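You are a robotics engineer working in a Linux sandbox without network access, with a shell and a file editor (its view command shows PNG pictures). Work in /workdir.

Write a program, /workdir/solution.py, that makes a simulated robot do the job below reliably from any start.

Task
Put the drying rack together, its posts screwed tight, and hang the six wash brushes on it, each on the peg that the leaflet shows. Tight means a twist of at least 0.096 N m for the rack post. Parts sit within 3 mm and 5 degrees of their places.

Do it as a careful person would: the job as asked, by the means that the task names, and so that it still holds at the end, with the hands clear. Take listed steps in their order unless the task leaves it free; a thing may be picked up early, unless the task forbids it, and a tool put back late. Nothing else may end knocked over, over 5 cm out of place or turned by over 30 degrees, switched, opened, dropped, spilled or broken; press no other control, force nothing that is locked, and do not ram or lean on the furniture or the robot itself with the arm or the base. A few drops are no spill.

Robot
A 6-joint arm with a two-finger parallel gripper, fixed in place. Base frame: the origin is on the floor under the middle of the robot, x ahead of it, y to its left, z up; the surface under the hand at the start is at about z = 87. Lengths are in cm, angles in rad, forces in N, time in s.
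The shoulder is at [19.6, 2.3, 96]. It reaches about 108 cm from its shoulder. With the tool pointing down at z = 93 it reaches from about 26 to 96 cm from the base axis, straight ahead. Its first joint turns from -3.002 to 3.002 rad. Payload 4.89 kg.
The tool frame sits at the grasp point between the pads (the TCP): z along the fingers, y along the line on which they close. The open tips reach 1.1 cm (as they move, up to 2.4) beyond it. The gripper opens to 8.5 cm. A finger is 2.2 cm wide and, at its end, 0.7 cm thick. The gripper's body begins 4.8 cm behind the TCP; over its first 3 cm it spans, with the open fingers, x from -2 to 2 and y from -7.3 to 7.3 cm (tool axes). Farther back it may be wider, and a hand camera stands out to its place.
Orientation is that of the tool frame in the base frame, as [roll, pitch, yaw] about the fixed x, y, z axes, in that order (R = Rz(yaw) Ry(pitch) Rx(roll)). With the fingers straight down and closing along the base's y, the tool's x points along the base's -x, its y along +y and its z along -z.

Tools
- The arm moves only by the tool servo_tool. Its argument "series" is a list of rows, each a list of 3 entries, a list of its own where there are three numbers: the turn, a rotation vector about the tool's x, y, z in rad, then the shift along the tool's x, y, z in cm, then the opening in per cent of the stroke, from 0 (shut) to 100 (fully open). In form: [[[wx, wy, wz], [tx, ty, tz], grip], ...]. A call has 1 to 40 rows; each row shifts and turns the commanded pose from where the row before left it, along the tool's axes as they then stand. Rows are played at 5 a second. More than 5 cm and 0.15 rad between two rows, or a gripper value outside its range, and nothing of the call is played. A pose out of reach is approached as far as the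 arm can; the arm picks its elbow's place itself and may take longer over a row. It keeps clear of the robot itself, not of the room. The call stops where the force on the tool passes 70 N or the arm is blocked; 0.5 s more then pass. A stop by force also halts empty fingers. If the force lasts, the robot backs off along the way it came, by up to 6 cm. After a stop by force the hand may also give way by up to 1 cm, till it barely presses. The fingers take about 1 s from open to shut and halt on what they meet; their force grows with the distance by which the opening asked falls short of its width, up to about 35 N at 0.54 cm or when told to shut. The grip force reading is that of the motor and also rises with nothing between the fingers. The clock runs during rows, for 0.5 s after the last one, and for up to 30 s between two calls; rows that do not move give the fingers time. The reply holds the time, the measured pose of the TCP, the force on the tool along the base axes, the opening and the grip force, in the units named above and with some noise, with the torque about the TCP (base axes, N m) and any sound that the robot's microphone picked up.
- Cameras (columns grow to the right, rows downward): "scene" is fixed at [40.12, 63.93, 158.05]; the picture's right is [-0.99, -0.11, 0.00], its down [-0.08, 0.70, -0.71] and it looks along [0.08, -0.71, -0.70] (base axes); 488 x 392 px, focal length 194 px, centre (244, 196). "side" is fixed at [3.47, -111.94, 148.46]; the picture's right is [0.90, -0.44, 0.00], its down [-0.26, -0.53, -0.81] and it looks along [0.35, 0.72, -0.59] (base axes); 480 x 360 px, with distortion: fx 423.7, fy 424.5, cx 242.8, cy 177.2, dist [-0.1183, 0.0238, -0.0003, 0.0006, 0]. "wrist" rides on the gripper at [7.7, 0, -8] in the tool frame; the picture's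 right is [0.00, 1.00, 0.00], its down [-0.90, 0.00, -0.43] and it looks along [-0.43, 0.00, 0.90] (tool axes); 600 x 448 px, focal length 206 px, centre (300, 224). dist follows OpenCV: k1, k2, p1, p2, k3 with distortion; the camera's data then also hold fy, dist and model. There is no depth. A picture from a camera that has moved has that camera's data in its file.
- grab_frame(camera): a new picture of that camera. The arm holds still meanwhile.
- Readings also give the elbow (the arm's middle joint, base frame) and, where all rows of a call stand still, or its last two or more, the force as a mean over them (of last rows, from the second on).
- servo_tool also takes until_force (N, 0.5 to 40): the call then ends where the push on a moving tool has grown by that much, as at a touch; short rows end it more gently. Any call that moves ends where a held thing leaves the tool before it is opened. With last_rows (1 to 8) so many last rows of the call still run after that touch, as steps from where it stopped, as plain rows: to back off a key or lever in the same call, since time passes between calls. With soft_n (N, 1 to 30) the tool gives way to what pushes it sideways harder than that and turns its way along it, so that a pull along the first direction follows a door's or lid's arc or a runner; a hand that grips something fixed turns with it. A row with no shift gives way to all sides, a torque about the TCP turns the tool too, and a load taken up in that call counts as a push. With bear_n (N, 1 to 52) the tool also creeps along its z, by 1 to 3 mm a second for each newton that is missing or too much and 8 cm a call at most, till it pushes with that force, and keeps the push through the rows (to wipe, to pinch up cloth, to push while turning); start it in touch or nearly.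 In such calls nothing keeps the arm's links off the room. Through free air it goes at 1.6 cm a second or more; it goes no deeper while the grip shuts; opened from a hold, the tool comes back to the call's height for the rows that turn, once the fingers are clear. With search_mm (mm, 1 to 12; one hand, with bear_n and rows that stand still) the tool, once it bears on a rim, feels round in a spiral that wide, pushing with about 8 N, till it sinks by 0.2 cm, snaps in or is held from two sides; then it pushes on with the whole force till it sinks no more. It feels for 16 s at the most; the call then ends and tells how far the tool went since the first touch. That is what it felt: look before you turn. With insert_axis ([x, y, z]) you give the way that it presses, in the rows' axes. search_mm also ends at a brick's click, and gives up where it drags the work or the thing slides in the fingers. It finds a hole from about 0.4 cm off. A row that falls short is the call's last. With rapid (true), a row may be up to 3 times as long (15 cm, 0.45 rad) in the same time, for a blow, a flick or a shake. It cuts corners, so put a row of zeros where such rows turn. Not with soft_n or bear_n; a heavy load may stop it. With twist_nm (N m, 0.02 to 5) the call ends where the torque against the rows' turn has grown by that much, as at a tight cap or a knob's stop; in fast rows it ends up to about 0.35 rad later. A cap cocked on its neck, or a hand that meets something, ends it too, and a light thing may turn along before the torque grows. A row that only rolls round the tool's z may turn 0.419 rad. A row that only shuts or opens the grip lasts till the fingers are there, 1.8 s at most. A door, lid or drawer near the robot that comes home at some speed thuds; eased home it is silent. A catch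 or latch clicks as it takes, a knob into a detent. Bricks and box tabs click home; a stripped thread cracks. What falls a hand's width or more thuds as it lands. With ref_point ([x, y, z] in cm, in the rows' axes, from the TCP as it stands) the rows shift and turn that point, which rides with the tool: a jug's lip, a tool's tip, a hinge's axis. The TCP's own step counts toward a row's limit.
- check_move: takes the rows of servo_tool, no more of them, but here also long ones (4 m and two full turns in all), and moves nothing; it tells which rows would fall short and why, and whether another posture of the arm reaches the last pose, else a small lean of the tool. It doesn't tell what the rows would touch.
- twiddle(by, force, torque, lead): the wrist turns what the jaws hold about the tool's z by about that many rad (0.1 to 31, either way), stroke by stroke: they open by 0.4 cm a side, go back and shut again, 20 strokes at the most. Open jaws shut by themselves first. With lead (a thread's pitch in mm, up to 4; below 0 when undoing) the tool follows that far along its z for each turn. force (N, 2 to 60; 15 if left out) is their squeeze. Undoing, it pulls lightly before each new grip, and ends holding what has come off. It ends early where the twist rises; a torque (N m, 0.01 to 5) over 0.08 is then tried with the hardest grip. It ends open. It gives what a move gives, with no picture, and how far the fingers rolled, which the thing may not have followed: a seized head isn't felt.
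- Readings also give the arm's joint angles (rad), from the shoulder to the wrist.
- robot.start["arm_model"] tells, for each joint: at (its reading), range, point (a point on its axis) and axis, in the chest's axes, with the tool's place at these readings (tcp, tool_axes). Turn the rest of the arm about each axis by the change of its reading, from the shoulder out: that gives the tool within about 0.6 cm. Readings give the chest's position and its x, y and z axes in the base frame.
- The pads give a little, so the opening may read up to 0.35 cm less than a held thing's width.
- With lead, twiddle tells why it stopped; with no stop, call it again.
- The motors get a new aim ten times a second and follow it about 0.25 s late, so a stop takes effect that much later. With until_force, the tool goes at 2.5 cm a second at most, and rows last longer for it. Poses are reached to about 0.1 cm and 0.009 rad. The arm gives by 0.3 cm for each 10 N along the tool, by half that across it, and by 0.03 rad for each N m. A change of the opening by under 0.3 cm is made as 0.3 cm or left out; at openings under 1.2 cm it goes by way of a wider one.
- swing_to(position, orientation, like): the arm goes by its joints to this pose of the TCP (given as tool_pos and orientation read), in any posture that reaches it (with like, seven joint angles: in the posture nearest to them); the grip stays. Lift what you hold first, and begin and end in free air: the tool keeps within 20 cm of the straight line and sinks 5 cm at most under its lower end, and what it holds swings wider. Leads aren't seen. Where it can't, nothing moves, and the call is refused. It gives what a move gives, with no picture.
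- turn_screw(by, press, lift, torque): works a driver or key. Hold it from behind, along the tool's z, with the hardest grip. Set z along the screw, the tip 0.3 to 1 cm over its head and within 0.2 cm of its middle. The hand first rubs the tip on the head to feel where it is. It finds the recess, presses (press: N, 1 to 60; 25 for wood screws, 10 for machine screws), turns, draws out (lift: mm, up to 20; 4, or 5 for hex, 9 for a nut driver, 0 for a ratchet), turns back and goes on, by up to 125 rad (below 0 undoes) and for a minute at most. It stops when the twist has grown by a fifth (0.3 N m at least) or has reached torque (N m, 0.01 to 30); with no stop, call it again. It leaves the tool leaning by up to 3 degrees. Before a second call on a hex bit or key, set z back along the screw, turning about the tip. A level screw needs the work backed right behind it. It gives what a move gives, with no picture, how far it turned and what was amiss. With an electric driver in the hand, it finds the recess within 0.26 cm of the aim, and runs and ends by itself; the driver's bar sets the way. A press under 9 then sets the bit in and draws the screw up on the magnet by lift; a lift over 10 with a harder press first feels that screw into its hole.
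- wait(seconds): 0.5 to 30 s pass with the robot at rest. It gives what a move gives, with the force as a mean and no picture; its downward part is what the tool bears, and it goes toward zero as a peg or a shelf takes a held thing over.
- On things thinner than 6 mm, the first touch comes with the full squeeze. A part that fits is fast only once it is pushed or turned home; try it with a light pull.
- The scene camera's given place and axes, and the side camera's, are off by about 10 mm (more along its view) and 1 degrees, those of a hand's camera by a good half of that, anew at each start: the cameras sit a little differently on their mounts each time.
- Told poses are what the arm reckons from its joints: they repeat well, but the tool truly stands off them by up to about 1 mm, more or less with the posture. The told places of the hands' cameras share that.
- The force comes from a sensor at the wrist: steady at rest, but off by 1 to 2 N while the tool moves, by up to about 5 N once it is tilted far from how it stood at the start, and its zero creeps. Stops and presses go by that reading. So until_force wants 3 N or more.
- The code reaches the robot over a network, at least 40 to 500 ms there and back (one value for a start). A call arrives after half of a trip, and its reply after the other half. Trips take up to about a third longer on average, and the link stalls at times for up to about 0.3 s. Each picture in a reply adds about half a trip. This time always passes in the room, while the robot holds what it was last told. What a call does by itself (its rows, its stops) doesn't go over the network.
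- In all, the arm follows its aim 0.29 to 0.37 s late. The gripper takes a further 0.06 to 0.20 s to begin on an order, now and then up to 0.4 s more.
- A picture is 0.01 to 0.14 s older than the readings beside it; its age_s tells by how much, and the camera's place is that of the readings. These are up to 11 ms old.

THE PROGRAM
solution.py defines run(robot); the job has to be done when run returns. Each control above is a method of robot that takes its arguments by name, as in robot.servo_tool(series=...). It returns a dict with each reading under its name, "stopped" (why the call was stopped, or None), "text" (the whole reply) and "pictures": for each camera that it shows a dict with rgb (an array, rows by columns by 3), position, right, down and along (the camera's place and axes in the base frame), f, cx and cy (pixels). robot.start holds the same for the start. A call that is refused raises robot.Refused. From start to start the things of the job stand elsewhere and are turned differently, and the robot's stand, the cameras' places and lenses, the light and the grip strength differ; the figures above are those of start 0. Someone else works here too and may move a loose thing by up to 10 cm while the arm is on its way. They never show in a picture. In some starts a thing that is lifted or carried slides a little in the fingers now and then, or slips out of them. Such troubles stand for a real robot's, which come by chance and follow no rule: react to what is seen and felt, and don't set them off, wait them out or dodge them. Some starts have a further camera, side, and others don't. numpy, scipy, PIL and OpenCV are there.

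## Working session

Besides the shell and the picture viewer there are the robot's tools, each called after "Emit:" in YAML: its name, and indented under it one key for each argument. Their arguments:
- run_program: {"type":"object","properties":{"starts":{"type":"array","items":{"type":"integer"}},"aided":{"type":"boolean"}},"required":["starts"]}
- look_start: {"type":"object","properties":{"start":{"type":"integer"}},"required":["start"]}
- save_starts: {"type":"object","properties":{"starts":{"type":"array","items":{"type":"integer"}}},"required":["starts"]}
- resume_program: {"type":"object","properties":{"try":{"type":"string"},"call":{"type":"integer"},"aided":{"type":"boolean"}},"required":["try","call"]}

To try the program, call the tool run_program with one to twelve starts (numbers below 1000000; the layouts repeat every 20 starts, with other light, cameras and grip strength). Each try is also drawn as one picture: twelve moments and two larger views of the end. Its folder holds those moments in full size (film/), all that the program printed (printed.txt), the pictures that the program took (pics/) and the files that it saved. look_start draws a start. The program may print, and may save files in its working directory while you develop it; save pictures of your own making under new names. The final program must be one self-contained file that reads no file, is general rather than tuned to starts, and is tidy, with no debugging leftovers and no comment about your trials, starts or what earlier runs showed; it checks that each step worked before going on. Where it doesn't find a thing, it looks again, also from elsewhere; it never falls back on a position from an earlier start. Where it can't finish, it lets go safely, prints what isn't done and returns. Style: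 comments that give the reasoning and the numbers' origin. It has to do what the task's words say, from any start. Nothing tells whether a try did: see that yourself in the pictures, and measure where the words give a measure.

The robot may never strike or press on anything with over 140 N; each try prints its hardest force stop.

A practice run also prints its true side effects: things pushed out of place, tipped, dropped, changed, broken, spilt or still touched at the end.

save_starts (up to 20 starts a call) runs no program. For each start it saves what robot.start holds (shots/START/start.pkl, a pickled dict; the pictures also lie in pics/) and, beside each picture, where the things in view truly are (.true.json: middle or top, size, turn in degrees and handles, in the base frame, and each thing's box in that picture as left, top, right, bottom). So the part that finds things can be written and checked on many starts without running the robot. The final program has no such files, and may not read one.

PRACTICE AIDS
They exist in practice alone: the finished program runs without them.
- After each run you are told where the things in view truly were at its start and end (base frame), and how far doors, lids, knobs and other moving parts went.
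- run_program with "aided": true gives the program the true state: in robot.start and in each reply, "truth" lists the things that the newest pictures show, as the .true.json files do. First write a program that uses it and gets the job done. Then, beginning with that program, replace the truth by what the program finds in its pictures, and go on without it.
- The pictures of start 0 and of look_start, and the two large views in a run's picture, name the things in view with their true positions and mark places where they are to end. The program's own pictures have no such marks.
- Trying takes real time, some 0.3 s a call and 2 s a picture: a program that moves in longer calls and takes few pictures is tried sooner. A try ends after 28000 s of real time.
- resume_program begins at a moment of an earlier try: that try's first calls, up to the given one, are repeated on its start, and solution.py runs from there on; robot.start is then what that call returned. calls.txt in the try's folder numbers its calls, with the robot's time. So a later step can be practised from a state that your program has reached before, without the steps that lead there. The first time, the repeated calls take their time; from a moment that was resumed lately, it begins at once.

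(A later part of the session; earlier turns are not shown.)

```bash
cd /workdir && cat src/f_bench.py
```

```text
# ---------------------------------------------------------------------------------------------
# The bench: what is known to be where, how to get about, and how to look for things.
# ---------------------------------------------------------------------------------------------
# A doubt of a pose is four numbers: sideways and up in cm, tilt and turn in rad. One view tells
# little about depth, so a thing whose height is known is fitted in its plane only.
IN_PLANE = (0.4, 0.0, 0.0, 0.04)
TABLE = 87.0  # the height that the task gives; a touch finds it exactly


def raised(T, height):
    return shift(z=height) @ T


class Thing:
    def __init__(self, part):
        self.part = part
        self.T = None  # where it was last seen
        self.lost = True  # it isn't known to be there now
        self.seat = None  # its pose in the base's axes, once it is seen in its place
        self.tight = False  # of a post: the twist was felt
        self.tried = []  # the grips that it has been taken by
        self.missed = []  # the places on it where the fingers have failed since it was last held

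    @property
    def middle(self):
        return apply(self.T, self.part.middle)


class Bench:
    def __init__(self, robot):
        self.robot, self.arm = robot, Arm(robot)
        self.lens = None
        self.base, self.rail, self.holder = Thing(BASE), Thing(RAIL), Thing(HOLDER)
        self.dishes, self.posts = [Thing(DISH), Thing(DISH)], [Thing(POST), Thing(POST)]
        self.brushes = [Thing(part) for part in BRUSHES]
        self.things = [self.base, *self.posts, self.holder, *self.dishes, self.rail, *self.brushes]
        self.flat = [*self.dishes, self.rail, *self.brushes]  # these are long in x, and can land on edge
        self.held = self.grip = self.hold = None  # the thing in the hand, and the tool in its axes
        # The desk's axes are those of the base as first found, with y toward the leaflet. Until
        # then the whole table counts as filled to the leaflet's height, 26.5 cm.
        self.desk = shift(z=TABLE)
        self.fixtures = [block((-200, -200, -50), (200, 200, 27.5), self.desk)]
        self.rest_bars = {}

    @property
    def table(self):
        return self.desk[2, 3]

    def on_table(self, T):
        return level(*T[:2, 3], self.table, heading(T))

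    def inward(self, place):
        """The heading from a place to the arm's foot: the camera's easiest side."""
        return bearing(self.arm.chain.foot[:2] - place[:2])

    def outward(self, place, angle):
        """The turn that leans the fingers at a place away from the foot, and so brings the wrist nearer."""
        return spin(apply(spin(Z, self.inward(place)), Y), angle)

    def from_front(self, place):
        """The side, counted from the inward one, that is the desk's front."""
        return wrap(heading(self.desk) - np.pi / 2 - self.inward(place))

    # Getting about.

    def blocks(self, *without):
        return [one for thing in self.things if thing.T is not None and thing not in without
                for one in thing.part.blocks(thing.T)]

    def room(self, *without, width=None, loaded=True):
        """The room without some things; leaving out the base leaves out what sits on it."""
        if self.base in without:
            without += tuple(thing for thing in self.things if thing.seat is not None)
        load = frame_points(self.held.part.blocks(inv(self.hold))) if self.held and loaded else None
        blocks = self.fixtures + sum(self.rest_bars.values(), []) + self.blocks(self.held, *without)
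        return Room(self.arm, blocks, load, width)

    def way_to(self, goal):
        foot = self.arm.chain.foot
        middle = bearing(goal[:3, 3] + self.arm.aim[:3, 3] - 2 * foot)
        # Stations: before the base and its left end, at an easy reach, and before either end of the way.
        stations = [*apply(self.desk, [(0, -12, 0), (-12, -8, 0)])[:, :2],
                    foot[:2] + 50 * np.array([np.cos(middle), np.sin(middle)]),
                    *(T[:2, 3] - 12 * self.desk[:2, 1] for T in (self.arm.aim, goal))]
        return self.room().path(self.arm.aim, goal, self.table + np.array([6, 8, 11, 15, 20, 25, 31]), stations)

    def travel(self, goal, **pace):
        way = self.way_to(goal)
        if way is None:
            raise Trouble("no clear way leads to %s" % np.round(goal[:3, 3]))
        self.arm.go(*way, **pace)

    # Looking.

    def snap(self):
        picture = self.robot.grab_frame(camera="wrist")["pictures"]["wrist"]
        if self.lens is None:
            self.lens = Lens(inv(self.arm.T) @ told_camera(picture))
        # The picture's axes are given more finely than the tool's angles.
        hand = pose(self.arm.T[:3, 3], (told_camera(picture) @ inv(self.lens.told))[:3, :3])
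        if self.held:
            self.held.T = hand @ inv(self.hold)
        return View(picture, hand, self.arm.width, self.lens)

    def view_from(self, goal):
        """A view from this pose, or from as near to it as an empty hand gets. None if no way leads there."""
        way = self.way_to(goal)
        if way is None:
            return None
        try:
            self.arm.go(*way)
        except Trouble:
            if self.held:
                raise
        return self.snap()

    def look(self, target, distance, sides, tilt=0.0, most=1):
        """Views of a place from the first `most` of these sides that the arm can get to. The
        sides count from the inward one; where the arm is too short, the hand leans outward."""
        views, inward = [], self.inward(target)
        for side in sides:
            room = self.room()
            turns = (self.outward(target, away) @ hand_turn(inward + side, tilt) for away in (0.0, 0.2, 0.4, 0.6))
            poses = (gaze(self.lens.mount, target, turn, distance) for turn in turns)
            taken = (self.view_from(T) for T in poses if room.gap(T, raised(T, -2)) > 2.0)
            views += itertools.islice(filter(None, taken), 1)
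            if len(views) == most:
                break
        return views

    def measure(self, thing, T, views, doubt, pivot=None):
        """Fit a thing near T. The doubt holds about its middle, or, as six numbers, in the axes
        of a given pivot. The posts and the rail, once seated, count as part of the base."""
        part = thing.part
        if pivot is None:
            pivot, doubt = pose(part.middle, T[:3, :3].T), np.array(doubt)[[0, 0, 1, 2, 2, 3]]
        places = {other: other.T for other in self.things if not other.lost or other is self.base}
        places.update({other: T @ other.seat for other in self.things if thing is self.base and other.seat is not None})
        places[thing] = T
        joined = [other for other in (*self.posts, self.rail) if thing is self.base and other.seat is not None]
        pairs = []
        for piece in [thing] + joined:
            edges = Edges(moved(inv(T @ pivot) @ places[piece], piece.part.edges.table))
            screens = sum((other.part.blocks(place) for other, place in places.items() if other is not piece), [])
            pairs += [(edges, view.behind(screens)) for view in views]
        found = fit(pairs, T @ pivot, doubt)
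        found.T = found.T @ inv(pivot)
        paint = apply(found.T, part.paint)
        agree = [one for _, view in pairs[:len(views)]
                 for one in part.likeness(tone(view.colours(paint)) - view.wood)[view.shows(paint)]]
        found.likeness = np.sum(agree) / max(len(agree), 4)
        return found

    def follow(self, thing, views, guesses, pivot=None):
        """Fit a thing from pairs of a pose and a doubt, the likeliest first. A later one counts only if it
        fits clearly better: the fits of a thing that stood still differ by up to 0.07, or a few points."""
        best = None
        for T, doubt in guesses:
            found = self.measure(thing, T, views, doubt, pivot)
            if best is None or (found.score > best.score + 0.08 and found.hits > best.hits + 6):
                best = found
        return best

    def settle(self, thing, T):
        """Note where a thing is. What sits on the base goes with it, and a brush that lies at
        the rest's height tells where the rest's bars are."""
        thing.T, thing.lost = T, False
        for other in self.things:
            if thing is self.base and other.seat is not None:
                other.T = T @ other.seat
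        if thing in self.brushes and lean(T) < 0.03 and abs(T[2, 3] - self.table - ON_REST) < 0.15:
            self.rest_bars.setdefault(thing, [block(low, high, T) for low, high in REST_BARS])

    def plausible(self, thing, T):
        """On the desk, not one of the leaflet's drawings, and not in the place of its twin."""
        middle = apply(T, thing.part.middle)
        x, y, _ = apply(inv(self.desk), middle)
        twins = [other for other in self.things if other.part is thing.part and other is not thing and not other.lost]
        return (-55 < x < 35 and -35 < y < (5.5 if abs(x) < 18 else 28)
                and all(norm((twin.middle - middle)[:2]) > 1.7 for twin in twins))

    def spot(self, thing, views, centre, half, rests, doubt=IN_PLANE):
        """The fits that a search of these views leads to, best first. A rest of None is upright."""
        fits = []
        for rest in rests:
            if rest is None:
                places = search_standing(0.99, self.table + 4, self.table + 16, views, centre, half)
                guesses = [shift(x, y, self.table + HOLDER_TOP) for x, y in places]
            else:
                guesses = search_lying(thing.part, raised(rest, self.table), views, centre, half)
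            guesses = [T for T in guesses if self.plausible(thing, T)][:6]
            fits += [self.measure(thing, T, views, doubt) for T in guesses]
        return sorted((found for found in fits if self.plausible(thing, found.T)), key=lambda found: -found.merit)

    # Finding the desk, and the camera's true place.

    def sight_base(self, view, centre, half):
        """The base as one view shows it, while the camera's place is still in doubt."""
        guesses = search_lying(BASE, shift(z=self.table), [view], centre, half)[:4]
        fits = []
        for T in guesses + [self.base.T] * (not self.base.lost):
            T = self.measure(self.base, T, [view], (1.2, 2.0, 0.015, 0.03)).T
            fits.append(self.measure(self.base, T, [view], (0.1, 0.1, 0.1, 0.01, 0.01, 0.01), np.eye(4)))
        return max([found for found in fits if found.count > 200], key=lambda found: found.merit, default=Fit(None))

    def sweep(self, direction):
        """A view outward from 50 cm off the foot, high over whatever stands on the table."""
        place = self.arm.chain.foot * (1, 1, 0) + (50 * np.cos(direction), 50 * np.sin(direction), self.table + 31)
        return self.view_from(pose(place) @ hand_turn(direction + np.pi, -0.35))

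    def find_desk(self):
        foot = self.arm.chain.foot
        swing = PAST_MAST - self.arm.reply["joint angles"][0]
        if swing > 0:  # with its elbow caught behind the mast, the arm can't rise
            self.arm.go(pose(foot) @ spin(Z, swing) @ pose(-foot) @ self.arm.T)
        first = bearing(self.arm.T[:3, 3] - foot)
        self.base.lost = True
        for swing in (0.0, 0.5, -0.5, 1.0, -1.0, 1.5, -1.5, 2.0, -2.0):
            view = self.sweep(first + swing)
            if view is None:
                continue
            eye, along = view.camera[:3, 3], view.camera[:3, 2]
            found = self.sight_base(view, eye + along * (self.table - eye[2]) / along[2], 45)
            if found.merit > 0.45:
                view = self.sweep(bearing(found.T[:3, 3] - foot)) or view
                found = self.sight_base(view, found.T[:3, 3], 20)
            if found.merit > 0.55:
                break
        else:
            raise Trouble("the rack's base is nowhere to be seen")
        # Bare table shows in front of the base, and the leaflet behind it.
        T = self.on_table(found.T)
        patch = box(np.linspace(-12, 12, 25), np.linspace(-20, -7, 14), (0,))

        def woodiness(desk):
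            places = apply(desk, patch)
            hue = (tone(view.colours(places)) - view.wood)[view.shows(places), 1:]
            return np.sum(norm(hue, axis=1) < 0.07) / max(len(hue), 20)

        self.set_desk(max((T, T @ spin(Z, np.pi)), key=woodiness))
        self.settle(self.base, T)
        self.calibrate_camera()

    def set_desk(self, desk):
        """Box in the table, the wall and the leaflet, which leans back at 53 degrees from just
        behind the base. Until the survey, all to the left of the base counts as high as a post."""
        self.desk = desk
        self.fixtures = [block((-200, -32, -50), (200, 40, 0), desk), block((-200, 28, 0), (200, 60, 100), desk),
                         block((-27, 0, -20), (27, 36, 0), desk @ shift(y=6) @ spin(X, np.radians(53))),
                         block((-55, -14, 0), (-16, 30, 20.5), desk)]

    def calibrate_camera(self):
        """Sight the base from several sides, tilts and distances; from afar first, as the
        camera's error may put the base 3 cm from where it seems to be."""
        base, views = self.base, []
        for distance, tilt, sides, most in ((32, 0.0, (0, 1.6, -1.6, 0.9, -0.9), 3), (28, 0.45, (0.3, -0.8, 1.2), 1),
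                                            (18, 0.0, (-1.2, 1.2, 0, 2.0, -2.0), 2), (18, 0.45, (0.8, -0.5, 0), 1),
                                            (20, -0.25, (0, 0.8, -0.8), 1)):
            new = self.look(base.middle - 3 * self.desk[:3, 1], distance, sides, tilt, most)
            sightings = [(view, self.sight_base(view, base.middle, 16)) for view in new]
            sightings = self.sight_again(views, 0.4) + [pair for pair in sightings if pair[1].merit > 0.55]
            views = [view for view, _ in sightings]
            if len(sightings) >= 2:
                last = sightings[-1][1].T
                self.settle(base, calibrate(self.lens, level(*last[:2, 3], base.T[2, 3], heading(last)), sightings)[0])
                self.desk = raised(self.desk, base.T[2, 3] - self.table)
        self.lens.doubt_px = 4
        sightings = self.sight_again(views, 0.2)
        T, agreeing = calibrate(self.lens, base.T, sightings) if len(sightings) >= 5 else (None, 0)
        if agreeing < 5:
            self.lens, self.desk = Lens(self.lens.told), raised(self.desk, TABLE - self.table)
            raise Trouble("only %d views of the base agree" % agreeing)
        self.settle(base, T)
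        self.set_desk(T if T[:3, 1] @ self.desk[:3, 1] > 0 else T @ spin(Z, np.pi))
        # The views leave the height in doubt by 0.2 cm, and with it the camera's own; a touch doesn't.
        self.settle(base, calibrate(self.lens, raised(T, self.touch_base()), sightings, 0.01)[0])
        self.set_desk(base.T if base.T[:3, 1] @ self.desk[:3, 1] > 0 else base.T @ spin(Z, np.pi))

    def sight_again(self, views, doubt):
        fits = [fit([(BASE.edges, view)], self.base.T, np.repeat([doubt, doubt / 40], 3)) for view in views]
        return [(view, found) for view, found in zip(views, fits) if found.merit > 0.55]

    def touch_base(self):
        """How much higher than it looks a light touch finds the base's top, between the studs."""
        tips = tip_reach(self.arm.fingers(1.4))
        place = apply(self.base.T, (0, STUDS[0][1], BASE_TOP + tips))
        room, poses = self.room(), (pose(place) @ hand_turn(self.inward(place) + side) for side in ROUND)
        at = next((T for T in poses if room.gap(raised(T, 1.5), raised(T, 4)) > 1.0), None)
        if at is None:
            return 0.0
        self.travel(raised(at, 1.5))
        touched = self.arm.feel(raised(at, -0.8), 4.0, stride=0.15)
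        higher = self.arm.T[2, 3] - at[2, 3]
        self.arm.go(raised(at, 4))
        if not touched or higher > 0.7:
            raise Trouble("the base's top is not felt where it is seen")
        return higher

    # Finding the things.

    def overview(self, side=0.0):
        """Views of the desk's middle and of its left, from 40 cm and from the front."""
        views = []
        for place, swing in (((-2, -10, 0), 0.0), ((-26, -8, 0), 0.0), ((-18, -6, 0), -1.0)):
            target = apply(self.desk, place)
            front = self.from_front(target) + swing + side
            views += self.look(target, 40, (front, front + 0.5, front - 0.5, 0.0))
        return views

    def review(self, views, centre, half):
        """Check the loose things that these views show, and search them for those that are missing."""
        loose = [thing for thing in self.things if thing.seat is None and thing not in (self.base, self.held)]
        for thing in loose:
            if not thing.lost:
                found = self.measure(thing, thing.T, views, IN_PLANE)
                thing.lost = found.count > 100 and not found.good
        for thing in loose:
            if thing.lost:
                rest = None if thing in self.posts else shift(z=ON_REST) if thing in self.brushes else np.eye(4)
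                fits = self.spot(thing, views, centre, half, [rest])
                if fits and fits[0].merit > 0.52:
                    self.settle(thing, fits[0].T)

    def survey(self):
        self.review(self.overview(), apply(self.desk, (-12, -8, 0)), 36)
        for post in self.posts:
            if post.lost:
                self.find(post)
        # Behind the posts, 6 cm or more from them, stands a jar that is 18 cm high.
        behind = max(apply(inv(self.desk), post.middle)[1] for post in self.posts) + 5.0
        self.fixtures[-1] = block((-55, behind, 0), (-22, 30, 18.2), self.desk)
        for twins in (self.dishes, self.posts):
            twins.sort(key=lambda thing: np.inf if thing.lost else thing.middle @ self.desk[:3, 0])

    def find(self, thing):
        """Look for a thing that may not be where it was: first round there, then all over the desk."""
        part = thing.part
        rests = [raised(rest, z) for rest in part.rests for z in (0.0, 1.3)] + [None] * (part is POST)
        for attempt in range(4):
            if attempt % 2 == 0 and thing.T is not None:
                centre, half = np.r_[thing.middle[:2], self.table], 22
                views = self.look(centre, 34, np.array([0.8, -0.8, 0, 0.4, -0.4]) + 0.3 * attempt, -0.1, 2)
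            else:
                centre, half = apply(self.desk, (-10, -5, 0)), 42
                views = self.overview(0.35 * (attempt - 1))
            if not views:
                continue
            fits = []
            if thing.T is not None:
                fits = [self.follow(thing, views, [(thing.T, (far, far, 0.1 * far, 0.1 * far)) for far in (0.5, 1.2)])]
            if not fits or fits[0].merit < 0.58:
                fits += self.spot(thing, views, centre, half, rests, (0.6, 0.8, 0.1, 0.05))
            guesses = [found.T for found in sorted(fits, key=lambda found: -found.merit) if found.merit > 0.2]
            for _ in range(2):
                if not guesses:
                    break
                thing.T = guesses[0]
                near = [norm(apply(T, part.middle) - thing.middle) < 6 for T in guesses]
                tilt = -0.25 if thing.middle[2] < self.table + 5 else -0.5
                close = self.look(thing.middle, 22, (0.8, -0.8, 0, 1.6, -1.6), tilt, 2) or views
                found = self.tumbled(thing, list(itertools.compress(guesses, near))[:3], views, close)
                if found.merit > 0.5:
                    self.settle(thing, self.levelled(thing, found, close).T)
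                    return self.review(views, centre, half)
                guesses = [T for T, tried in zip(guesses, near) if not tried]
        raise Missing("the %s is nowhere to be seen" % part.name)

    def tumbled(self, thing, guesses, views, close):
        """Fit a thing that may have fallen on or against something: as guessed, and unless that
        fits well, also rolled and pitched."""
        best, middle = Fit(None), pose(thing.part.middle)
        for pitch, roll in itertools.product((0, 0.3, -0.3), (0, 0.5, -0.5, 1.0, -1.0)):
            for T in guesses:
                start = T @ middle @ spin(Y, pitch) @ spin(X, roll) @ inv(middle)
                found = self.measure(thing, start, views + close, (0.5, 0.8, 0.2, 0.05))
                found = self.measure(thing, found.T, close, (0.2, 0.2, 0.05, 0.02))
                if found.merit > best.merit + 0.03:
                    best = found
            if best.merit > 0.62 or thing not in self.flat:
                break
        return best

    def levelled(self, thing, found, views):
        """The same fit with the thing lying flat or standing upright, unless that fits worse."""
        if thing is self.base and found.T[2, 3] < self.table + 0.35:  # on a dish it would be 0.65 higher
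            return Fit(self.on_table(found.T))
        middle = pose(apply(found.T, thing.part.middle))
        for rest in [np.eye(4), *thing.part.rests]:
            up = found.T[:3, :3] @ rest[2, :3]
            if up[2] > 0.97:
                T = middle @ spin(unit(np.cross(up, Z)), np.arccos(min(up[2], 1))) @ inv(middle) @ found.T
                flat = self.measure(thing, T, views, (0.15, 0.15, 0.0, 0.02))
                if flat.merit > found.merit - 0.03:
                    return flat
        return found
```

```bash
cd /workdir && cat src/d_parts.py; cat tools/log.py
```

```text
# ---------------------------------------------------------------------------------------------
# The parts. Sizes were measured in close pictures of them, in cm.
# ---------------------------------------------------------------------------------------------
WHITE = np.array([0.3, -0.15, 0.16])  # its tone, less that of the table


class Part:
    """What a kind of thing looks like, the boxes that it fills, and how it may be held.

    `paint` are points on its plain faces and `tint` is their tone less the table's. `rests` are
    the ways in which it lies on the table, the best first. `even` says that half a turn about z
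    leaves it the same. `grain` is the step, in cm, of a search for it.
    """

    def __init__(self, name, edges, boxes, paint, tint, grips=(), rests=(np.eye(4),), even=False, grain=0.25):
        self.name, self.edges, self.boxes = name, Edges(edges), boxes
        self.paint, self.tint = np.array(paint, float), np.array(tint)
        self.grips, self.rests, self.even, self.grain = grips, rests, even, grain
        self.middle = (np.min(boxes, axis=(0, 1)) + np.max(boxes, axis=(0, 1))) / 2
        self.size = np.ptp(boxes, axis=(0, 1))

    def likeness(self, tones):
        """Shade changes brightness by a half, and glare takes a tone a good part of the way to white."""
        spread = np.r_[0.5, np.full(2, 0.07 + 0.25 * norm(self.tint[1:]))]
        tints = (self.tint, self.tint + 0.3 * (WHITE - self.tint))
        return np.exp(-0.5 * np.minimum(*((((tones - tint) / spread) ** 2).sum(-1) for tint in tints)))

    def astray(self, A, B):
        """How far the part at pose A is from filling its place at pose B."""
        return norm(apply(A, self.paint)[:, None] - apply(B, self.paint), axis=2).min(1).max()

    def blocks(self, T):
        return [block(low, high, T) for low, high in self.boxes]


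class Grip:
    """The tool's pose T in a part's axes, with the widths that go with it.

    In `frame` the fingers close along y, lean about y and reach down to the point `low`. They
    come open by `opening` from `clear` cm away, and then are told the width `shut`. A `rough`
    grip may roll the part as it shuts, so it only serves to lay that part down properly.
    """

    def __init__(self, low, width, opening, lean=0.0, flip=0.0, shut=0.0, clear=5.0, frame=np.eye(4), rough=False):
        tips = shift(*low) @ shift(z=1.1 * abs(np.sin(lean)))
        self.place = apply(frame, low)
        self.T = frame @ tips @ spin(Y, lean) @ spin(Z, flip) @ DOWN @ shift(z=-tip_reach(width))
        self.width, self.opening, self.shut, self.clear, self.rough = width, opening, shut, clear, rough


FLIPS = (0.0, np.pi)  # the camera to one side or the other
LEANS = (0.0, 0.35, -0.35)  # leaning gains 7 cm of reach
ROUND = np.radians([0, 30, -30, 60, -60, 90, -90, 120, -120, 150, -150, 180])

# Base: origin under its middle, x to the right as seen from the front, y toward the studs. It
# is wider than the gripper opens, so it is held by the wall between its recesses, as near to its
# middle as the fingers fit; once the dishes are in, their end walls are pinched with it.
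BASE_TOP, STUD_TOP, RECESS_FLOOR = 2.0, 3.2, 1.3
STUDS = ((-7.6, 2.4), (7.6, 2.4))
RECESSES = ((-5.8, -1.7), (5.8, -1.7))
BASE = Part(
    "base",
    np.vstack([prism(oblong(24.4, 9.8, 0.62), 0.4, BASE_TOP, pitch=0.3)]  # it stands on feet
              + [outline(oblong(11.16, 4.14, 0, x, y)[::-1], BASE_TOP, side=0.8, pitch=0.3) for x, y in RECESSES]
              + [rod((x, y, BASE_TOP + 0.1), (x, y, STUD_TOP - 0.2), 0.22, pitch=0.1) for x, y in STUDS]),
    [((-12.2, -4.9, 0), (12.2, 4.9, BASE_TOP))]
    + [((x - 0.25, y - 0.25, BASE_TOP), (x + 0.25, y + 0.25, STUD_TOP)) for x, y in STUDS],
    box(np.linspace(-11, 11, 23), (1.0, 1.6, 3.2, 4.2, -4.3), (BASE_TOP,)), (-0.6, -0.17, 0.21),
    [Grip((-0.97, 0, RECESS_FLOOR + 0.12), 0.44, 2.5, flip=flip, clear=4.0, frame=spin(Z, np.pi / 2))
     for flip in FLIPS],
    grain=0.4)
FILLED_BASE_GRIPS = [Grip((-1.7, 0, RECESS_FLOOR + 0.5), 0.9, 2.8, lean, flip, clear=4.0, frame=spin(Z, np.pi / 2))
                     for lean in (0, 0.2, -0.2) for flip in FLIPS]

# Dish: origin under its middle, x along it. It is held across its width, or, where the fingers
# don't fit round it, by one of its walls. The tips stay above the recess, which is 0.7 cm deep.
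DISH_TOP = 1.7
DISH = Part(
    "dish",
    np.vstack([outline(oblong(11.0, 4.0, 0.5), DISH_TOP, side=1.4), outline(oblong(10.9, 3.9, 0.5), 0.05, -1, side=1.4),
               outline(oblong(10.5, 3.5, 0.28)[::-1], DISH_TOP, side=1.4)]),
    [((-5.5, -2, 0), (5.5, 2, DISH_TOP))],
    box(np.linspace(-4.5, 4.5, 13), (-1, 0, 1), (1.0,)), (0.3, -0.16, 0.18),
    [Grip((x, 0, 0.9), 4.0, 5.4, lean, flip, shut=3.6) for x in (0, 2.5, -2.5) for lean in LEANS for flip in FLIPS]
    + [Grip((0, y, 0.9), 0.25, 1.6, lean, flip, frame=spin(Z, k * np.pi / 2))
       for k, y in ((0, 1.87), (2, 1.87), (1, 5.37), (3, 5.37)) for lean in (0, 0.2, -0.2) for flip in FLIPS],
    [np.eye(4), shift(z=2.0) @ spin(X, np.pi / 2)], even=True, grain=0.2)

# Post: origin in the middle of its foot, z up to the brass pin. Standing, it is taken from above,
# as deep as its pin allows; lying, it is taken from the side, with the camera toward its foot.
POST_SHOULDER, POST_TOP = 16.8, 18.8
POST = Part(
    "post",
    np.vstack([rod((0, 0, 1.5), (0, 0, POST_SHOULDER - 0.2), 0.99),
               outline(circle(0, 0, 0.895), POST_SHOULDER, side=3, pitch=0.1),
               # The brass foot mirrors what is near, so either of its ends may be the clearer edge.
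               outline(circle(0, 0, 1.0), 1.45, 0, side=3, pitch=0.1),
               outline(circle(0, 0, 0.98), 0, -1, side=3, pitch=0.1),
               rod((0, 0, POST_SHOULDER + 0.2), (0, 0, POST_TOP - 0.4), 0.38, pitch=0.1),
               outline(circle(0, 0, 0.26), POST_TOP, side=1, pitch=0.1)]),
    [((-0.95, -0.95, 0), (0.95, 0.95, POST_SHOULDER)), ((-0.38, -0.38, POST_SHOULDER), (0.38, 0.38, POST_TOP))],
    box((0,), (0,), np.linspace(1, 16, 31)), (-0.2, 0.07, -0.15),
    [Grip((0, 0, POST_SHOULDER - 4.2), 2.0, 3.6, flip=flip, clear=7.2) for flip in ROUND]
    + [Grip((x, 0, -0.8), 2.0, 3.0, lean, flip, frame=spin(Y, -np.pi / 2))
       for flip in FLIPS[::-1] for x in (12, 9, 15, 6, 3) for lean in (0.35, 0.6, 0.1, -0.5)],
    [shift(z=1.0) @ spin(Y, np.pi / 2)])

# Holder: a slab with two pins, on which the posts stand at first.
HOLDER_TOP = 1.2
HOLDER = Part(
    "holder", prism(oblong(12.0, 5.6), 0, HOLDER_TOP),
    [((-6, -2.8, 0), (6, 2.8, HOLDER_TOP)), ((-3.5, -0.3, 0), (3.5, 0.3, 2.3))],
    box(np.linspace(-5.3, 5.3, 11), (-2, 2), (HOLDER_TOP,)), (-0.85, 0.155, -0.1), even=True, grain=0.3)

# Rail: origin under the middle of the bar, x along it, the pegs pointing to -y. A finger fits
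# between two pegs.
RAIL_TOP, RAIL_HALF, PEG_HEIGHT, PEG_LENGTH = 1.6, 1.2, 0.8, 3.1
PEGS = [(k - 2.5) * 3.8 for k in range(6)]
PEG = np.vstack([rod((0, 0, 0.3), (0, 0, 2.5), 0.19), rod((0, 0, 2.75), (0, 0, 3.07), 0.29, 0.12, pitch=0.1),
                 outline(circle(0, 0, 0.29), 2.73, side=0.5, pitch=0.12)])
RAIL = Part(
    "rail",
    np.vstack([prism(oblong(23.0, 2 * RAIL_HALF), 0.02, RAIL_TOP)]
              + [outline(circle(x, 0, 0.46), RAIL_TOP, pitch=0.1) for x, _ in STUDS]
              + [moved(shift(x, -RAIL_HALF, PEG_HEIGHT) @ spin(X, np.pi / 2), PEG) for x in PEGS]),
    [((-11.5, -RAIL_HALF, 0), (11.5, RAIL_HALF, RAIL_TOP))]
    + [((x - 0.2, -RAIL_HALF - PEG_LENGTH, 0.6), (x + 0.2, -RAIL_HALF, 1.0)) for x in PEGS],
    box(np.linspace(-6, 6, 13), (-0.6, 0, 0.6), (RAIL_TOP,)), (0.14, 0.01, -0.06),
    [Grip((x, 0, 0.28), 2.4, 4.0, lean, flip) for x in (0, 3.8, -3.8) for lean in (0, 0.25, -0.25) for flip in FLIPS],
    [np.eye(4), shift(z=RAIL_HALF) @ spin(X, -np.pi / 2)])

# Brush: origin in the middle of its eye, x from the bristles to the eye, z through the flat side.
# At first the brushes lie across the two bars of a rest.
BRUSH_HALF, EYE_RADIUS, ON_REST = 0.33, 0.51, 1.55
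REST_BARS = [((x - 0.5, -2.2, -ON_REST), (x + 0.5, 2.2, -0.35)) for x in (-1.15, -9.65)]


def brush(colour, width, length, tint):
    end, half = 0.94 - length, width / 2
    root, ferrule = end + 2.78, end + 4.62
    flank = np.array([(ferrule, half - 0.03), (ferrule + 0.55, half - 0.03), (ferrule + 2.05, 0.63),
                      (-4.5, 0.685), (-2.05, 0.59), (-0.52, 0.72)])
    handle = np.vstack([flank * (1, -1), arc(0, 0, 0.87, -2.2, 2.2)[1:-1], flank[::-1]])
    bristles = [(root, half - 0.04), (end, half - 0.06), (end, 0.06 - half), (root, 0.04 - half)]
    edges = [prism(handle, -BRUSH_HALF, BRUSH_HALF, closed=False, pitch=0.15),
             prism(circle(0, 0, EYE_RADIUS)[::-1], -BRUSH_HALF, BRUSH_HALF, pitch=0.08),
             outline(bristles, 0.1, closed=False)]
    for turn in (np.eye(4), spin(X, np.pi)):  # the ferrule's ends on each face and flank, and the handle's end
        edges += [moved(turn, outline([(x, -half), (x, half)], 0.31, closed=False)) for x in (root, ferrule)]
        edges += [moved(turn @ spin(X, np.pi / 2), outline([(x, -0.27), (x, 0.27)], y, closed=False, pitch=0.1))
                  for x, y in ((root, half), (ferrule, half), (0.87, 0))]
    boxes = [((ferrule + 1.3, -0.7, -BRUSH_HALF), (0.9, 0.7, BRUSH_HALF)),
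             ((end, -half, -BRUSH_HALF), (ferrule + 1.3, half, BRUSH_HALF))]
    # The handle's belly is gripped with a lean: hanging it, the hand then points a little down,
    # which keeps the wrist off its straight, singular posture. On the table the tips go less deep.
    grips = [Grip((x, 0, low), 1.37, 2.7, lean)
             for x in (-4.5, -3.0) for low in (-0.88, -0.2) for lean in (0.35, 0.5, 0.2, 0.65)]
    grips += [Grip((x, 0, -0.2), 1.37, 2.7, lean, flip)
              for x in (-4.5, -2.2) for lean in (0, -0.35, 0.35) for flip in FLIPS]
    paint = box(np.linspace(ferrule + 0.5, -1, 20), (-0.25, 0.25), (0,))
    return Part(colour + " brush", np.vstack(edges), boxes, paint, tint, grips,
                [shift(z=BRUSH_HALF), shift(z=1.0) @ spin(X, np.pi / 2)])


# In the order in which the leaflet shows them on the pegs, from left to right: widest first.
BRUSHES = [brush("red", 3.4, 15.1, (-0.75, 1.05, 0.02)), brush("yellow", 3.0, 14.7, (-0.42, 0.04, -1.4)),
           brush("green", 2.6, 14.3, (-0.6, -0.78, -0.26)), brush("blue", 2.2, 13.9, (-0.58, -0.67, 0.78)),
           brush("white", 1.8, 13.5, (0.3, -0.14, 0.14)), brush("black", 1.4, 13.1, (-1.15, -0.11, 0.16))]

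# Seats in the base's axes.
DISH_SEATS = [shift(x, y, RECESS_FLOOR) for x, y in RECESSES]
POST_SEATS = [shift(x, y, BASE_TOP) for x, y in STUDS]
RAIL_SEAT = shift(0, STUDS[0][1], BASE_TOP + POST_SHOULDER)
# Seats in the rail's axes: eye up, flat side to the front, and half way along the peg, as in the
# leaflet. The brushes' weight tips the rail, which swings them back a little: hence the 0.12 cm.
BRUSH_SEATS = [pose((x, -RAIL_HALF - PEG_LENGTH / 2 - 0.12, PEG_HEIGHT), np.c_[Z, -X, -Y]) for x in PEGS]
EYE_PLAY = 0.3  # cm by which a brush's eye hangs below the middle of its peg
from dev import *
L=load('a_geom','b_arm','c_vision','c_search','d_parts','e_room','f_bench','g_job'); globals().update(L)
class Fake:
    def __init__(s,start): s.start=start
def open_log(run,start=None):
    import re
    run=glob.glob('/workdir/runs/%s*'%run)[0]
    G=pickle.load(open(run+'/log.pkl','rb'))
    n=int(re.search(r'start(\d+)',run).group(1))%20
    job=Job(Fake(pickle.load(open('/workdir/shots/%d/start.pkl'%n,'rb'))))
    job.lens=Lens(G[0]['told']); job.G=G
    if int(run.split('/')[-1][:3])<=18:
        D=shift(z=-.05)
        for g in G:
            g['desk']=D@g['desk']; st=[]
            for k,(T,lost,seat) in enumerate(g['state']):
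                if T is not None and seat is None and k!=g['held']: T=D@T
                if seat is not None: seat=shift(z=-.05 if k>=6 else .05)@seat
                st.append((T,lost,seat))
            g['state']=st
    return job
def view_of(job,n):
    g=job.G[n]
    v=View(dict(rgb=cv2.imdecode(g['jpg'],1),f=g['f'],cx=g['centre'][0]+.5,cy=g['centre'][1]+.5),g['hand'],g['width'],job.lens); v.n=n; v.truth=g['truth']
    return v
def restore(job,n):
    g=job.G[n]
    job.lens.mount=g['mount']; job.lens.doubt_px=g['doubt_px']; job.desk=g['desk']; job.fixtures=list(g['fixtures'])
    for t,(T,lost,seat) in zip(job.things,g['state']): t.T,t.lost,t.seat=T,lost,seat
    job.held=job.things[g['held']] if g['held'] is not None else None; job.hold=g['hold']
    if g['grip']:
        job.grip=Grip((0,0,0),1,1); vars(job.grip).update(g['grip'])
    job.arm.T=g['hand'].copy(); job.arm.aim=g['hand'].copy(); job.arm.width=g['width']
    return view_of(job,n)
def show(job,v,things,**k):
    return draw(L,v.behind([]),[],**k) if not things else _show(job,v,things,**k)
def _show(job,view,things,k=3,pad=20,label=None,gamma=1,crop=True):
    im=cv2.resize(np.clip(255*(view.rgb[:,:,::-1]/255)**gamma,0,255).astype(np.uint8),None,fx=k,fy=k,interpolation=cv2.INTER_CUBIC); allp=[]
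    for th in things:
        th,T=th if isinstance(th,tuple) else (th,th.T)
        v=view.behind(job.blocks(th,*[o for o in job.things if o.lost]))
        t=Trace(th.part.edges,T,v,3)
        if not t.count: continue
        o,s=t.nearest(0.7); allp.append(t.uv)
        for p,oo,ss in zip(t.uv,o,s):
            cv2.circle(im,tuple(np.rint(((p+0.5)*k-0.5)*8).astype(int)),7,(0,255,0) if abs(oo)<0.6 and ss>0.3 else (255,0,255),-1,cv2.LINE_AA,3)
    if crop and allp:
        p=np.vstack(allp); a=np.maximum(p.min(0)-pad,0).astype(int)*k; b=(p.max(0)+pad).astype(int)*k
        im=im[a[1]:b[1],a[0]:b[0]].copy()
    cv2.putText(im,label or 'v%d'%view.n,(5,18),0,.55,(0,255,255),2)
    return im
```

```bash
cd /workdir && ls runs | tail -30; cat runs/057_start359/printed.txt; sed -n 36,80p runs/057_start359/calls.txt | cut -c1-260
```

```text
053_start341
053_start342
053_start343
053_start344
054_start341
055_start1
056_start345
056_start346
056_start347
056_start348
056_start349
056_start350
056_start351
056_start352
056_start353
056_start354
056_start355
056_start356
057_start357
057_start358
057_start359
057_start360
057_start361
057_start362
057_start363
057_start364
058_start359
058_start363
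059_start359
060_start359
turn the base: there is no room to lay the base down
turn the base: there is no room to lay the base down
turn the base: there is no room to lay the base down
turn the base: there is no room to lay the base down
turn the base: there is no room to lay the base down
turn the base: there is no room to lay the base down
turn the base: there is no room to lay the base down
turn the base: there is no room to lay the base down
turn the base: there is no room to lay the base down
turn the base: there is no room to lay the base down
left post: it slipped out of the fingers
yellow brush: it slipped out of the fingers
The rack is built, and the brushes hang on it.
36 110.9 s servo_tool
37 112.7 s servo_tool
38 114.2 s servo_tool
39 114.3 s grab_frame
40 118.1 s servo_tool
41 118.2 s grab_frame
42 123.1 s servo_tool
43 123.2 s grab_frame
44 125.6 s servo_tool
45 125.7 s grab_frame
46 130.5 s servo_tool
47 130.6 s grab_frame
48 142.0 s servo_tool
49 142.1 s grab_frame
50 154.0 s servo_tool
51 154.1 s grab_frame
52 166.2 s servo_tool
53 166.3 s grab_frame
54 178.3 s servo_tool
55 178.4 s grab_frame
56 190.1 s servo_tool
57 190.2 s grab_frame
58 201.9 s servo_tool
59 202.0 s grab_frame
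60 214.4 s servo_tool
61 214.5 s grab_frame
62 226.9 s servo_tool
63 227.0 s grab_frame
64 239.5 s servo_tool
65 239.6 s grab_frame
66 245.2 s servo_tool
67 246.8 s servo_tool
68 248.8 s servo_tool
69 254.2 s servo_tool
70 254.3 s grab_frame
71 257.1 s servo_tool
72 257.1 s grab_frame
73 259.9 s servo_tool
74 260.0 s grab_frame
75 264.0 s servo_tool
76 264.1 s grab_frame
77 268.4 s servo_tool
78 268.6 s grab_frame
79 272.5 s servo_tool
80 272.6 s grab_frame
```

```bash
cd /workdir && cat src/c_vision.py
```

```text
# ---------------------------------------------------------------------------------------------
# Seeing: the parts' edges are fitted to pictures of the wrist camera.
# ---------------------------------------------------------------------------------------------
def tone(rgb):
    """Brightness, redness and blueness as logarithms, so that light and cast only add to them."""
    logs = np.log(np.maximum(rgb, 0) + 8.0)
    return np.stack([logs.mean(-1), logs[..., 0] - logs[..., 1], logs[..., 2] - logs[..., 1]], -1)


def sharpened(rgb):
    """The picture with the lens's blur taken out, so that its edges score alike in any camera.

    Smoothed by s pixels, an edge that is blurred by b slopes as 1 / hypot(b, s). So two
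    smoothings of the strongest edges tell b, and a Wiener filter undoes it.
    """
    fine, coarse = (gaussian_gradient_magnitude(rgb.mean(2), s) for s in (0.8, 2.0))
    ridge = (coarse == maximum_filter(coarse, (1, 5))) | (coarse == maximum_filter(coarse, (5, 1)))
    strong = ridge & (coarse >= np.percentile(coarse[ridge], 90))
    ratio = max(np.median(fine[strong] / (coarse[strong] + 1e-6)) ** 2, 1.1)
    blur_squared = np.clip((2.0 ** 2 - ratio * 0.8 ** 2) / (ratio - 1), 0, 1.2)
    waves = (2 * np.pi * np.fft.fftfreq(15)) ** 2
    passed = np.exp(-0.5 * blur_squared * (waves[:, None] + waves))
    kernel = np.fft.fftshift(np.fft.ifft2(1.015 * passed / (passed ** 2 + 0.015)).real)
    return np.clip(cv2.filter2D(rgb, -1, kernel, borderType=cv2.BORDER_REPLICATE), 0, 255)


class View:
    """One picture of the wrist camera, with where the hand was and how wide it stood."""

    def __init__(self, picture, hand, width, lens):
        rgb = np.asarray(picture["rgb"])
        self.f = float(picture["f"])
        self.centre = np.array([picture["cx"], picture["cy"]], float) - 0.5  # pixel middles
        if picture.get("dist") is not None:
            fy = picture.get("fy", self.f)
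            given = np.array([[self.f, 0, self.centre[0]], [0, fy, self.centre[1]], [0, 0, 1]])
            square = np.array([[self.f, 0, self.centre[0]], [0, self.f, self.centre[1]], [0, 0, 1]])
            rgb = cv2.undistort(rgb, given, np.asarray(picture["dist"], float), None, square)
        self.rgb = sharpened(rgb.astype(np.float32))
        self.hand, self.width = hand, width
        self.lens, self.screens, self._masks = lens, [], {}
        tones = tone(self.rgb[::4, ::4]).reshape(-1, 3)
        # Light wood is about 1.2 times as red, and 0.7 times as blue, as it is green.
        wooden = (tones[:, 0] > np.log(70)) & (np.abs(tones[:, 1:] - (0.25, -0.38)) < (0.17, 0.2)).all(1)
        self.wood = np.median(tones[wooden] if wooden.mean() > 0.02 else tones, axis=0)

    @property
    def camera(self):
        return self.hand @ self.lens.mount

    def pixels(self, points):
        q = apply(inv(self.camera), points)
        return self.f * q[..., :2] / np.maximum(q[..., 2:], 0.3) + self.centre

    def sample(self, uv, image=None):
        uv = np.clip(uv, -1e4, 1e4).astype(np.float32)
        return cv2.remap(self.rgb if image is None else image, uv[..., 0], uv[..., 1],
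                         cv2.INTER_LINEAR, borderMode=cv2.BORDER_CONSTANT)

    def free(self):
        """Where the picture shows the room and not the gripper or its own border."""
        key = (self.lens.mount.tobytes(), self.lens.doubt_px)
        if key not in self._masks:
            mask = np.zeros(self.rgb.shape[:2], np.uint8)
            for corners in gripper_blocks(self.width):
                uv = np.clip(self.pixels(apply(self.hand, corners)), -4000, 4000)
                cv2.fillConvexPoly(mask, cv2.convexHull(np.round(uv).astype(np.int32)), 1)
            grow = 2 * self.lens.doubt_px + 1
            mask = cv2.dilate(mask, np.ones((grow, grow), np.uint8))
            mask[:3] = mask[-3:] = mask[:, :3] = mask[:, -3:] = 1
            self._masks.clear()
            self._masks[key] = 1 - mask
        return self._masks[key]

    def behind(self, blocks):
        """The same view, in which these boxes hide what lies behind them."""
        view = copy.copy(self)
        view.screens = blocks
        return view

    def shows(self, points):
        shown = (apply(inv(self.camera), points)[..., 2] > 1.0) & (self.colours(points, self.free()) > 0)
        if self.screens:
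            into = inv(np.array([middle for middle, _ in self.screens]))
            # A point right beside a box's outline would be drawn onto that outline.
            half = np.array([half for _, half in self.screens])[:, None] + 0.12
            eye = (into @ self.camera[:, 3])[:, None, :3]
            ray = (points - self.camera[:3, 3]) @ into[:, :3, :3].transpose(0, 2, 1) + 1e-9
            cuts = np.array([(-half - eye) / ray, (half - eye) / ray])
            enter, leave = cuts.min(0).max(-1), cuts.max(0).min(-1)
            shown &= ~((enter < leave) & (enter < 1) & (leave > 0)).any(0)
        return shown

    def colours(self, points, image=None):
        uv = self.pixels(points)
        return self.sample(uv, image) if uv.ndim == 3 else self.sample(uv[None], image)[0]


class Lens:
    """The wrist camera's place on the hand: as told at first, then as calibrated."""

    def __init__(self, mount):
        self.told = self.mount = mount
        self.doubt_px = 22  # 1 cm at the fingers' distance, until the camera is calibrated


def told_camera(picture):
    axes = np.array([picture["right"], picture["down"], picture["along"]], float).T
    return pose(picture["position"], Rotation.from_matrix(axes).as_matrix())


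def box(xs, ys, zs):
    return np.array(list(itertools.product(xs, ys, zs)), float)


def tip_reach(width):
    """How far the finger tips stand beyond the TCP: they swing on 5.7 cm links."""
    return -3.25 + np.sqrt(5.65 ** 2 - min(max(width / 2 - 0.6, -0.6), 3.7) ** 2)


def gripper_blocks(width):
    """Convex blocks, in the tool's axes, that cover what the camera sees of the gripper."""
    half, tip = width / 2, tip_reach(width)
    blocks = [np.vstack([box((-1.9, 1.9), (-1.7, 1.7), (-5.2,)), box((-2.0, 2.6), (-3.2, 3.2), (-6.3,)),
                         box((-2.0, 3.7), (-3.7, 3.7), (-9.0,))])]
    for side in (1, -1):
        flip = np.array([1, side, 1])
        pad = box((-1.1, 1.1), (half, half + 0.75), (tip - 3.8, tip))
        back = np.vstack([box((-0.8, 0.8), (half + 0.5, half + 1.25), (tip - 0.8,)),
                          box((-1.3, 1.3), (half + 0.3, half + 2.2), (tip - 3.8,))])
        knuckle = box((-1.5, 1.5), (half + 0.1, half + 3.0), (tip - 5.2, tip - 3.7))
        links = np.vstack([box((-1.9, 1.9), (half + 0.1, half + 3.0), (tip - 4.9,)),
                           box((-1.9, 1.9), (0.6, 7.0), (-8.5,))])
        blocks += [block * flip for block in (pad, back, knuckle, links)]
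    return blocks


class Edges:
    """Points along a part's edges, in its own axes.

    Each has its place, the edge's direction, and the outward normals of the two faces that meet
    there. The second normal is as long as its face is wide. A point with a radius lies on the
    axis of a round piece and stands for that piece's outline, whichever way it is seen.
    """

    def __init__(self, *tables):
        self.table = np.vstack(tables)
        self.place, self.way, self.top, self.side = (self.table[:, i:i + 3] for i in (0, 3, 6, 9))
        self.radius = self.table[:, 12]

    def where(self, keep):
        return Edges(self.table[keep])


def outline(corners, z, up=1, side=0.0, closed=True, pitch=0.2):
    """Edge points of a counter-clockwise outline on a face at height z that looks up or down."""
    corners = np.asarray(corners, float)
    if closed:
        corners = np.vstack([corners, corners[:1]])
    run = np.r_[0, np.cumsum(norm(np.diff(corners, axis=0), axis=1))]
    count = max(int(round(run[-1] / pitch)), 1)
    at = (np.arange(count) + 0.5) * run[-1] / count
    piece = np.searchsorted(run, at) - 1
    way = unit(corners[piece + 1] - corners[piece])
    table = np.zeros((count, 13))
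    table[:, :2] = corners[piece] + way * (at - run[piece])[:, None]
    table[:, 2], table[:, 3:5], table[:, 8] = z, way, up
    table[:, 9], table[:, 10] = way[:, 1] * side, -way[:, 0] * side
    return table


def prism(corners, low, high, **options):
    return np.vstack([outline(corners, high, 1, high - low, **options),
                      outline(corners, low, -1, high - low, **options)])


def rod(start, end, radius, end_radius=None, pitch=0.2):
    start, end = np.asarray(start, float), np.asarray(end, float)
    count = max(int(round(norm(end - start) / pitch)), 1)
    at = (np.arange(count) + 0.5) / count
    table = np.zeros((count, 13))
    table[:, :3] = start + at[:, None] * (end - start)
    table[:, 3:6] = unit(end - start)
    table[:, 12] = radius + at * ((radius if end_radius is None else end_radius) - radius)
    other = table.copy()
    other[:, 12] *= -1
    return np.vstack([table, other])


def moved(T, table):
    out = table.copy()
    out[:, :3] = apply(T, table[:, :3])
    for i in (3, 6, 9):
        out[:, i:i + 3] = table[:, i:i + 3] @ T[:3, :3].T
    return out


def arc(x, y, radius, start=0.0, end=2 * np.pi, count=24):
    angles = np.linspace(start, end, count + 1)
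    return np.c_[x + radius * np.cos(angles), y + radius * np.sin(angles)]


def circle(x, y, radius):
    return arc(x, y, radius)[:-1]


def oblong(length, width, radius=0.0, x=0.0, y=0.0):
    return np.vstack([arc(x + i * (length / 2 - radius), y + j * (width / 2 - radius), radius,
                          k * np.pi / 2, (k + 1) * np.pi / 2, 6 if radius else 0)
                      for k, (i, j) in enumerate(((1, 1), (-1, 1), (-1, -1), (1, -1)))])


PROFILE_STEP = 0.5  # pixels between samples across an edge


class Trace:
    """A part's visible edges as one view would show them, and the contrast found across them."""

    def __init__(self, edges, T, view, reach):
        eye = apply(inv(T), view.camera[:3, 3])
        sight = eye - edges.place
        distance = norm(sight, axis=1)
        across = np.cross(edges.way, unit(sight))
        slant = norm(across, axis=1)
        ratio = np.clip(edges.radius / np.maximum(distance * slant, 1e-6), -1, 1)
        toward = np.cross(unit(across), edges.way)
        points = edges.place + edges.radius[:, None] * (
            unit(across) * np.sqrt(1 - ratio ** 2)[:, None] + toward * ratio[:, None])
        top_seen = (sight * edges.top).sum(1) > 0.1 * distance
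        side_px = view.f * (sight * edges.side).sum(1) / distance ** 2
        # Two edges under 2 px apart blur into one, which lies on neither of them.
        crease = np.where(top_seen, (side_px < 0.4) | (side_px > 2.0), side_px > 2.0)
        seen = np.where(edges.radius != 0, slant > 0.25, crease & (slant > 0.1))
        self.seen = seen & view.shows(apply(T, points))
        self.count = int(self.seen.sum())
        if not self.count:
            return
        points, way = points[self.seen], edges.way[self.seen]
        self.uv = view.pixels(apply(T, points))
        along = unit(view.pixels(apply(T, points + 0.01 * way)) - self.uv)
        self.normal = np.c_[along[:, 1], -along[:, 0]]

        # Pixels across the edge for each step of the part.
        to_camera = inv(view.camera) @ T
        q = apply(to_camera, points)
        slope = view.f / q[:, 2:] * np.c_[self.normal, -(self.normal * q[:, :2]).sum(1) / q[:, 2]]
        slope = slope @ to_camera[:3, :3]
        self.by_part = np.c_[slope, np.cross(points, slope)]

        self.half = int(np.ceil(reach / PROFILE_STEP)) + 2
        offsets = np.arange(-self.half, self.half + 1) * PROFILE_STEP
        line = self.uv[:, None] + offsets[None, :, None] * self.normal[:, None]
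        colour = sum(view.sample(line + k * along[:, None]) for k in (-1, 0, 1)) / 3
        change = gaussian_filter1d(colour, 1.2, axis=1, order=1, mode="nearest") / PROFILE_STEP
        # Shadows change brightness alone, so a change of hue counts for more.
        grey = change.mean(2, keepdims=True)
        self.slope = norm(grey + 2.0 * (change - grey), axis=2) / np.sqrt(3)
        light = gaussian_filter1d(colour.mean(2), 5.0, axis=1, mode="nearest")
        contrast = self.slope / (light + 25.0)
        usable = view.sample(line, view.free()) > 0
        self.strength = usable * contrast ** 2 / (contrast ** 2 + 0.03 ** 2)
        self.peak = np.zeros_like(usable)
        self.peak[:, 1:-1] = ((self.slope[:, 1:-1] >= self.slope[:, :-2])
                              & (self.slope[:, 1:-1] > self.slope[:, 2:]))

    def nearest(self, spread):
        """For each point the offset in pixels of the likeliest edge, and that edge's strength."""
        offsets = np.arange(-self.half, self.half + 1) * PROFILE_STEP
        merit = self.peak * self.strength * np.sqrt(self.slope) * np.exp(-0.5 * (offsets / spread) ** 2)
        best = np.clip(merit.argmax(1), 1, len(offsets) - 2)
        rows = np.arange(self.count)
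        before, at, after = (self.slope[rows, best + k] for k in (-1, 0, 1))
        fine = np.clip(0.5 * (before - after) / np.minimum(before - 2 * at + after, -1e-6), -1, 1)
        return offsets[best] + fine * PROFILE_STEP, self.strength[rows, best] * self.peak[rows, best]

    def merit(self, steps, blur):
        """How much edge the points would lie on after each of these steps of the part."""
        ridge = maximum_filter1d(self.peak * self.strength, 1 + 2 * int(blur / PROFILE_STEP / 2), axis=1)
        ridge = gaussian_filter1d(ridge, max(blur / PROFILE_STEP / 2, 1.0), axis=1)
        index = np.rint(steps @ self.by_part.T / PROFILE_STEP).astype(int) + self.half
        return ridge[np.arange(self.count), np.clip(index, 0, 2 * self.half)].sum(1)


def traces(pairs, T, reach):
    found = (Trace(edges, T, view, reach) for edges, view in pairs)
    return [trace for trace in found if trace.count]


def weights(offset, strength, spread):
    return strength / (1 + (offset / (0.5 * spread)) ** 2) ** 2


class Fit:
    """A part's pose, the share of its edges that is found there, and how many points were in view and found."""

    def __init__(self, T, support=0.0, count=0, hits=0.0):
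        self.T, self.support, self.count, self.hits = T, support, count, hits
        self.sureness = np.zeros((6, 6))  # the inverse covariance of a step from T
        self.likeness = 1.0  # how well the colour agrees

    @property
    def score(self):
        return self.support * min(self.count / 60, 1)

    @property
    def good(self):
        """A thing is still there if its edges are: they score 0.5 to 0.9, and grain, shadows or
        other things under 0.45."""
        return self.score > 0.47

    @property
    def merit(self):
        """In a search the colour counts as well."""
        return self.score * min(self.likeness / 0.55, 1)


def fit(pairs, T, doubt):
    """Fit a part to pairs of edges and a view. `doubt` is how far off T may be, in each of its six freedoms."""
    doubt = np.asarray(doubt, float)
    start, random = T, np.random.default_rng(0)
    # A random search, narrowing round its best tries, gets past the neighbouring edges that
    # would trap a descent.
    for scale in (1.0, 0.3):
        probe = traces(pairs, T, 1.0)
        if not probe:
            return Fit(start)
        swing = np.percentile(np.concatenate([norm(t.by_part * doubt, axis=1) for t in probe]), 80) * scale
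        if swing < 0.5:
            break
        found, steps = traces(pairs, T, min(2 * swing + 2, 60)), np.zeros((1, 6))
        for width in (1.0, 0.4, 0.2, 0.1):
            tries = np.repeat(steps, 1200 // len(steps), axis=0)
            steps = np.vstack([steps, tries + random.uniform(-1, 1, tries.shape) * doubt * scale * width])
            steps = np.clip(steps, -1.2 * doubt * scale, 1.2 * doubt * scale)
            merit = sum(t.merit(steps, 0.25 * swing * width) for t in found)
            steps = steps[np.argsort(1.5 * ((steps / np.maximum(doubt, 1e-6)) ** 2).sum(1) - merit)[:40]]
        T = T @ nudge(steps[0])
    for spread in (1.5, 1.0, 1.0, 0.7, 0.7):
        stiff = np.diag(1 / np.maximum(doubt, 1e-5) ** 2)
        normal, right = stiff.copy(), -stiff @ step_between(start, T)
        for trace in traces(pairs, T, 3.0):
            offset, strength = trace.nearest(spread)
            w = weights(offset, strength, spread) / 0.5 ** 2
            normal += trace.by_part.T @ (trace.by_part * w[:, None])
            right += trace.by_part.T @ (w * offset)
        T = T @ nudge(np.linalg.solve(normal, right))
    found = rate(pairs, T)
    found.sureness = normal - stiff
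    return found


def rate(pairs, T):
    """A long part that has moved along itself still matches its long edges. So the share of all
    edges that are found is averaged with that of the edges across the worst direction."""
    found = traces(pairs, T, 3.0)
    if not found:
        return Fit(T)
    offset, strength = (np.concatenate(column) for column in zip(*(trace.nearest(0.7) for trace in found)))
    hit = strength * np.exp(-0.5 * (offset / 0.6) ** 2)
    across, few = unit(np.vstack([trace.by_part[:, :3] for trace in found])), 4 * np.eye(3)
    worst = eigh(across.T * hit @ across + few * hit.mean(), across.T @ across + few)[0][0]
    return Fit(T, (hit.mean() + worst) / 2, len(hit), hit.sum())


def calibrate(lens, T, sightings, height_doubt=10.0):
    """Find the camera's true place on the hand from sightings, pairs of a view and a fit, of a
    thing that lies level near T. With the right mount they all tell of the same pose.

    Returns that pose and the number of sightings that agree with it.
    """
    # The arm's own errors, 0.04 cm and 0.002 rad, bound what one view can tell.
    floor = np.diag(np.repeat([0.04, 0.002], 3) ** 2)
    roots = [np.linalg.cholesky(inv(inv(found.sureness + 1e-3 * np.eye(6)) + floor)).T for _, found in sightings]
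    seen = [(view.hand, inv(view.camera) @ found.T, root) for (view, found), root in zip(sightings, roots)]

    def placed(p):
        return shift(*p[6:9]) @ T @ spin(Z, p[9])

    def misfit(p):
        mount = lens.mount @ nudge(p[:6])
        # The told place is good to about 0.8 cm and 0.012 rad.
        told = np.r_[step_between(lens.told, mount) / np.repeat([0.8, 0.012], 3), p[8] / height_doubt]
        return np.concatenate([told] + [root @ step_between(sighted, inv(hand @ mount) @ placed(p))
                                        for hand, sighted, root in seen])

    p = least_squares(misfit, np.zeros(10), x_scale="jac").x
    p = least_squares(misfit, p, x_scale="jac", loss="cauchy", f_scale=2.0).x
    agreeing = int((norm(misfit(p)[7:].reshape(-1, 6), axis=1) < 6).sum())
    lens.mount = lens.mount @ nudge(p[:6])
    return placed(p), agreeing
```

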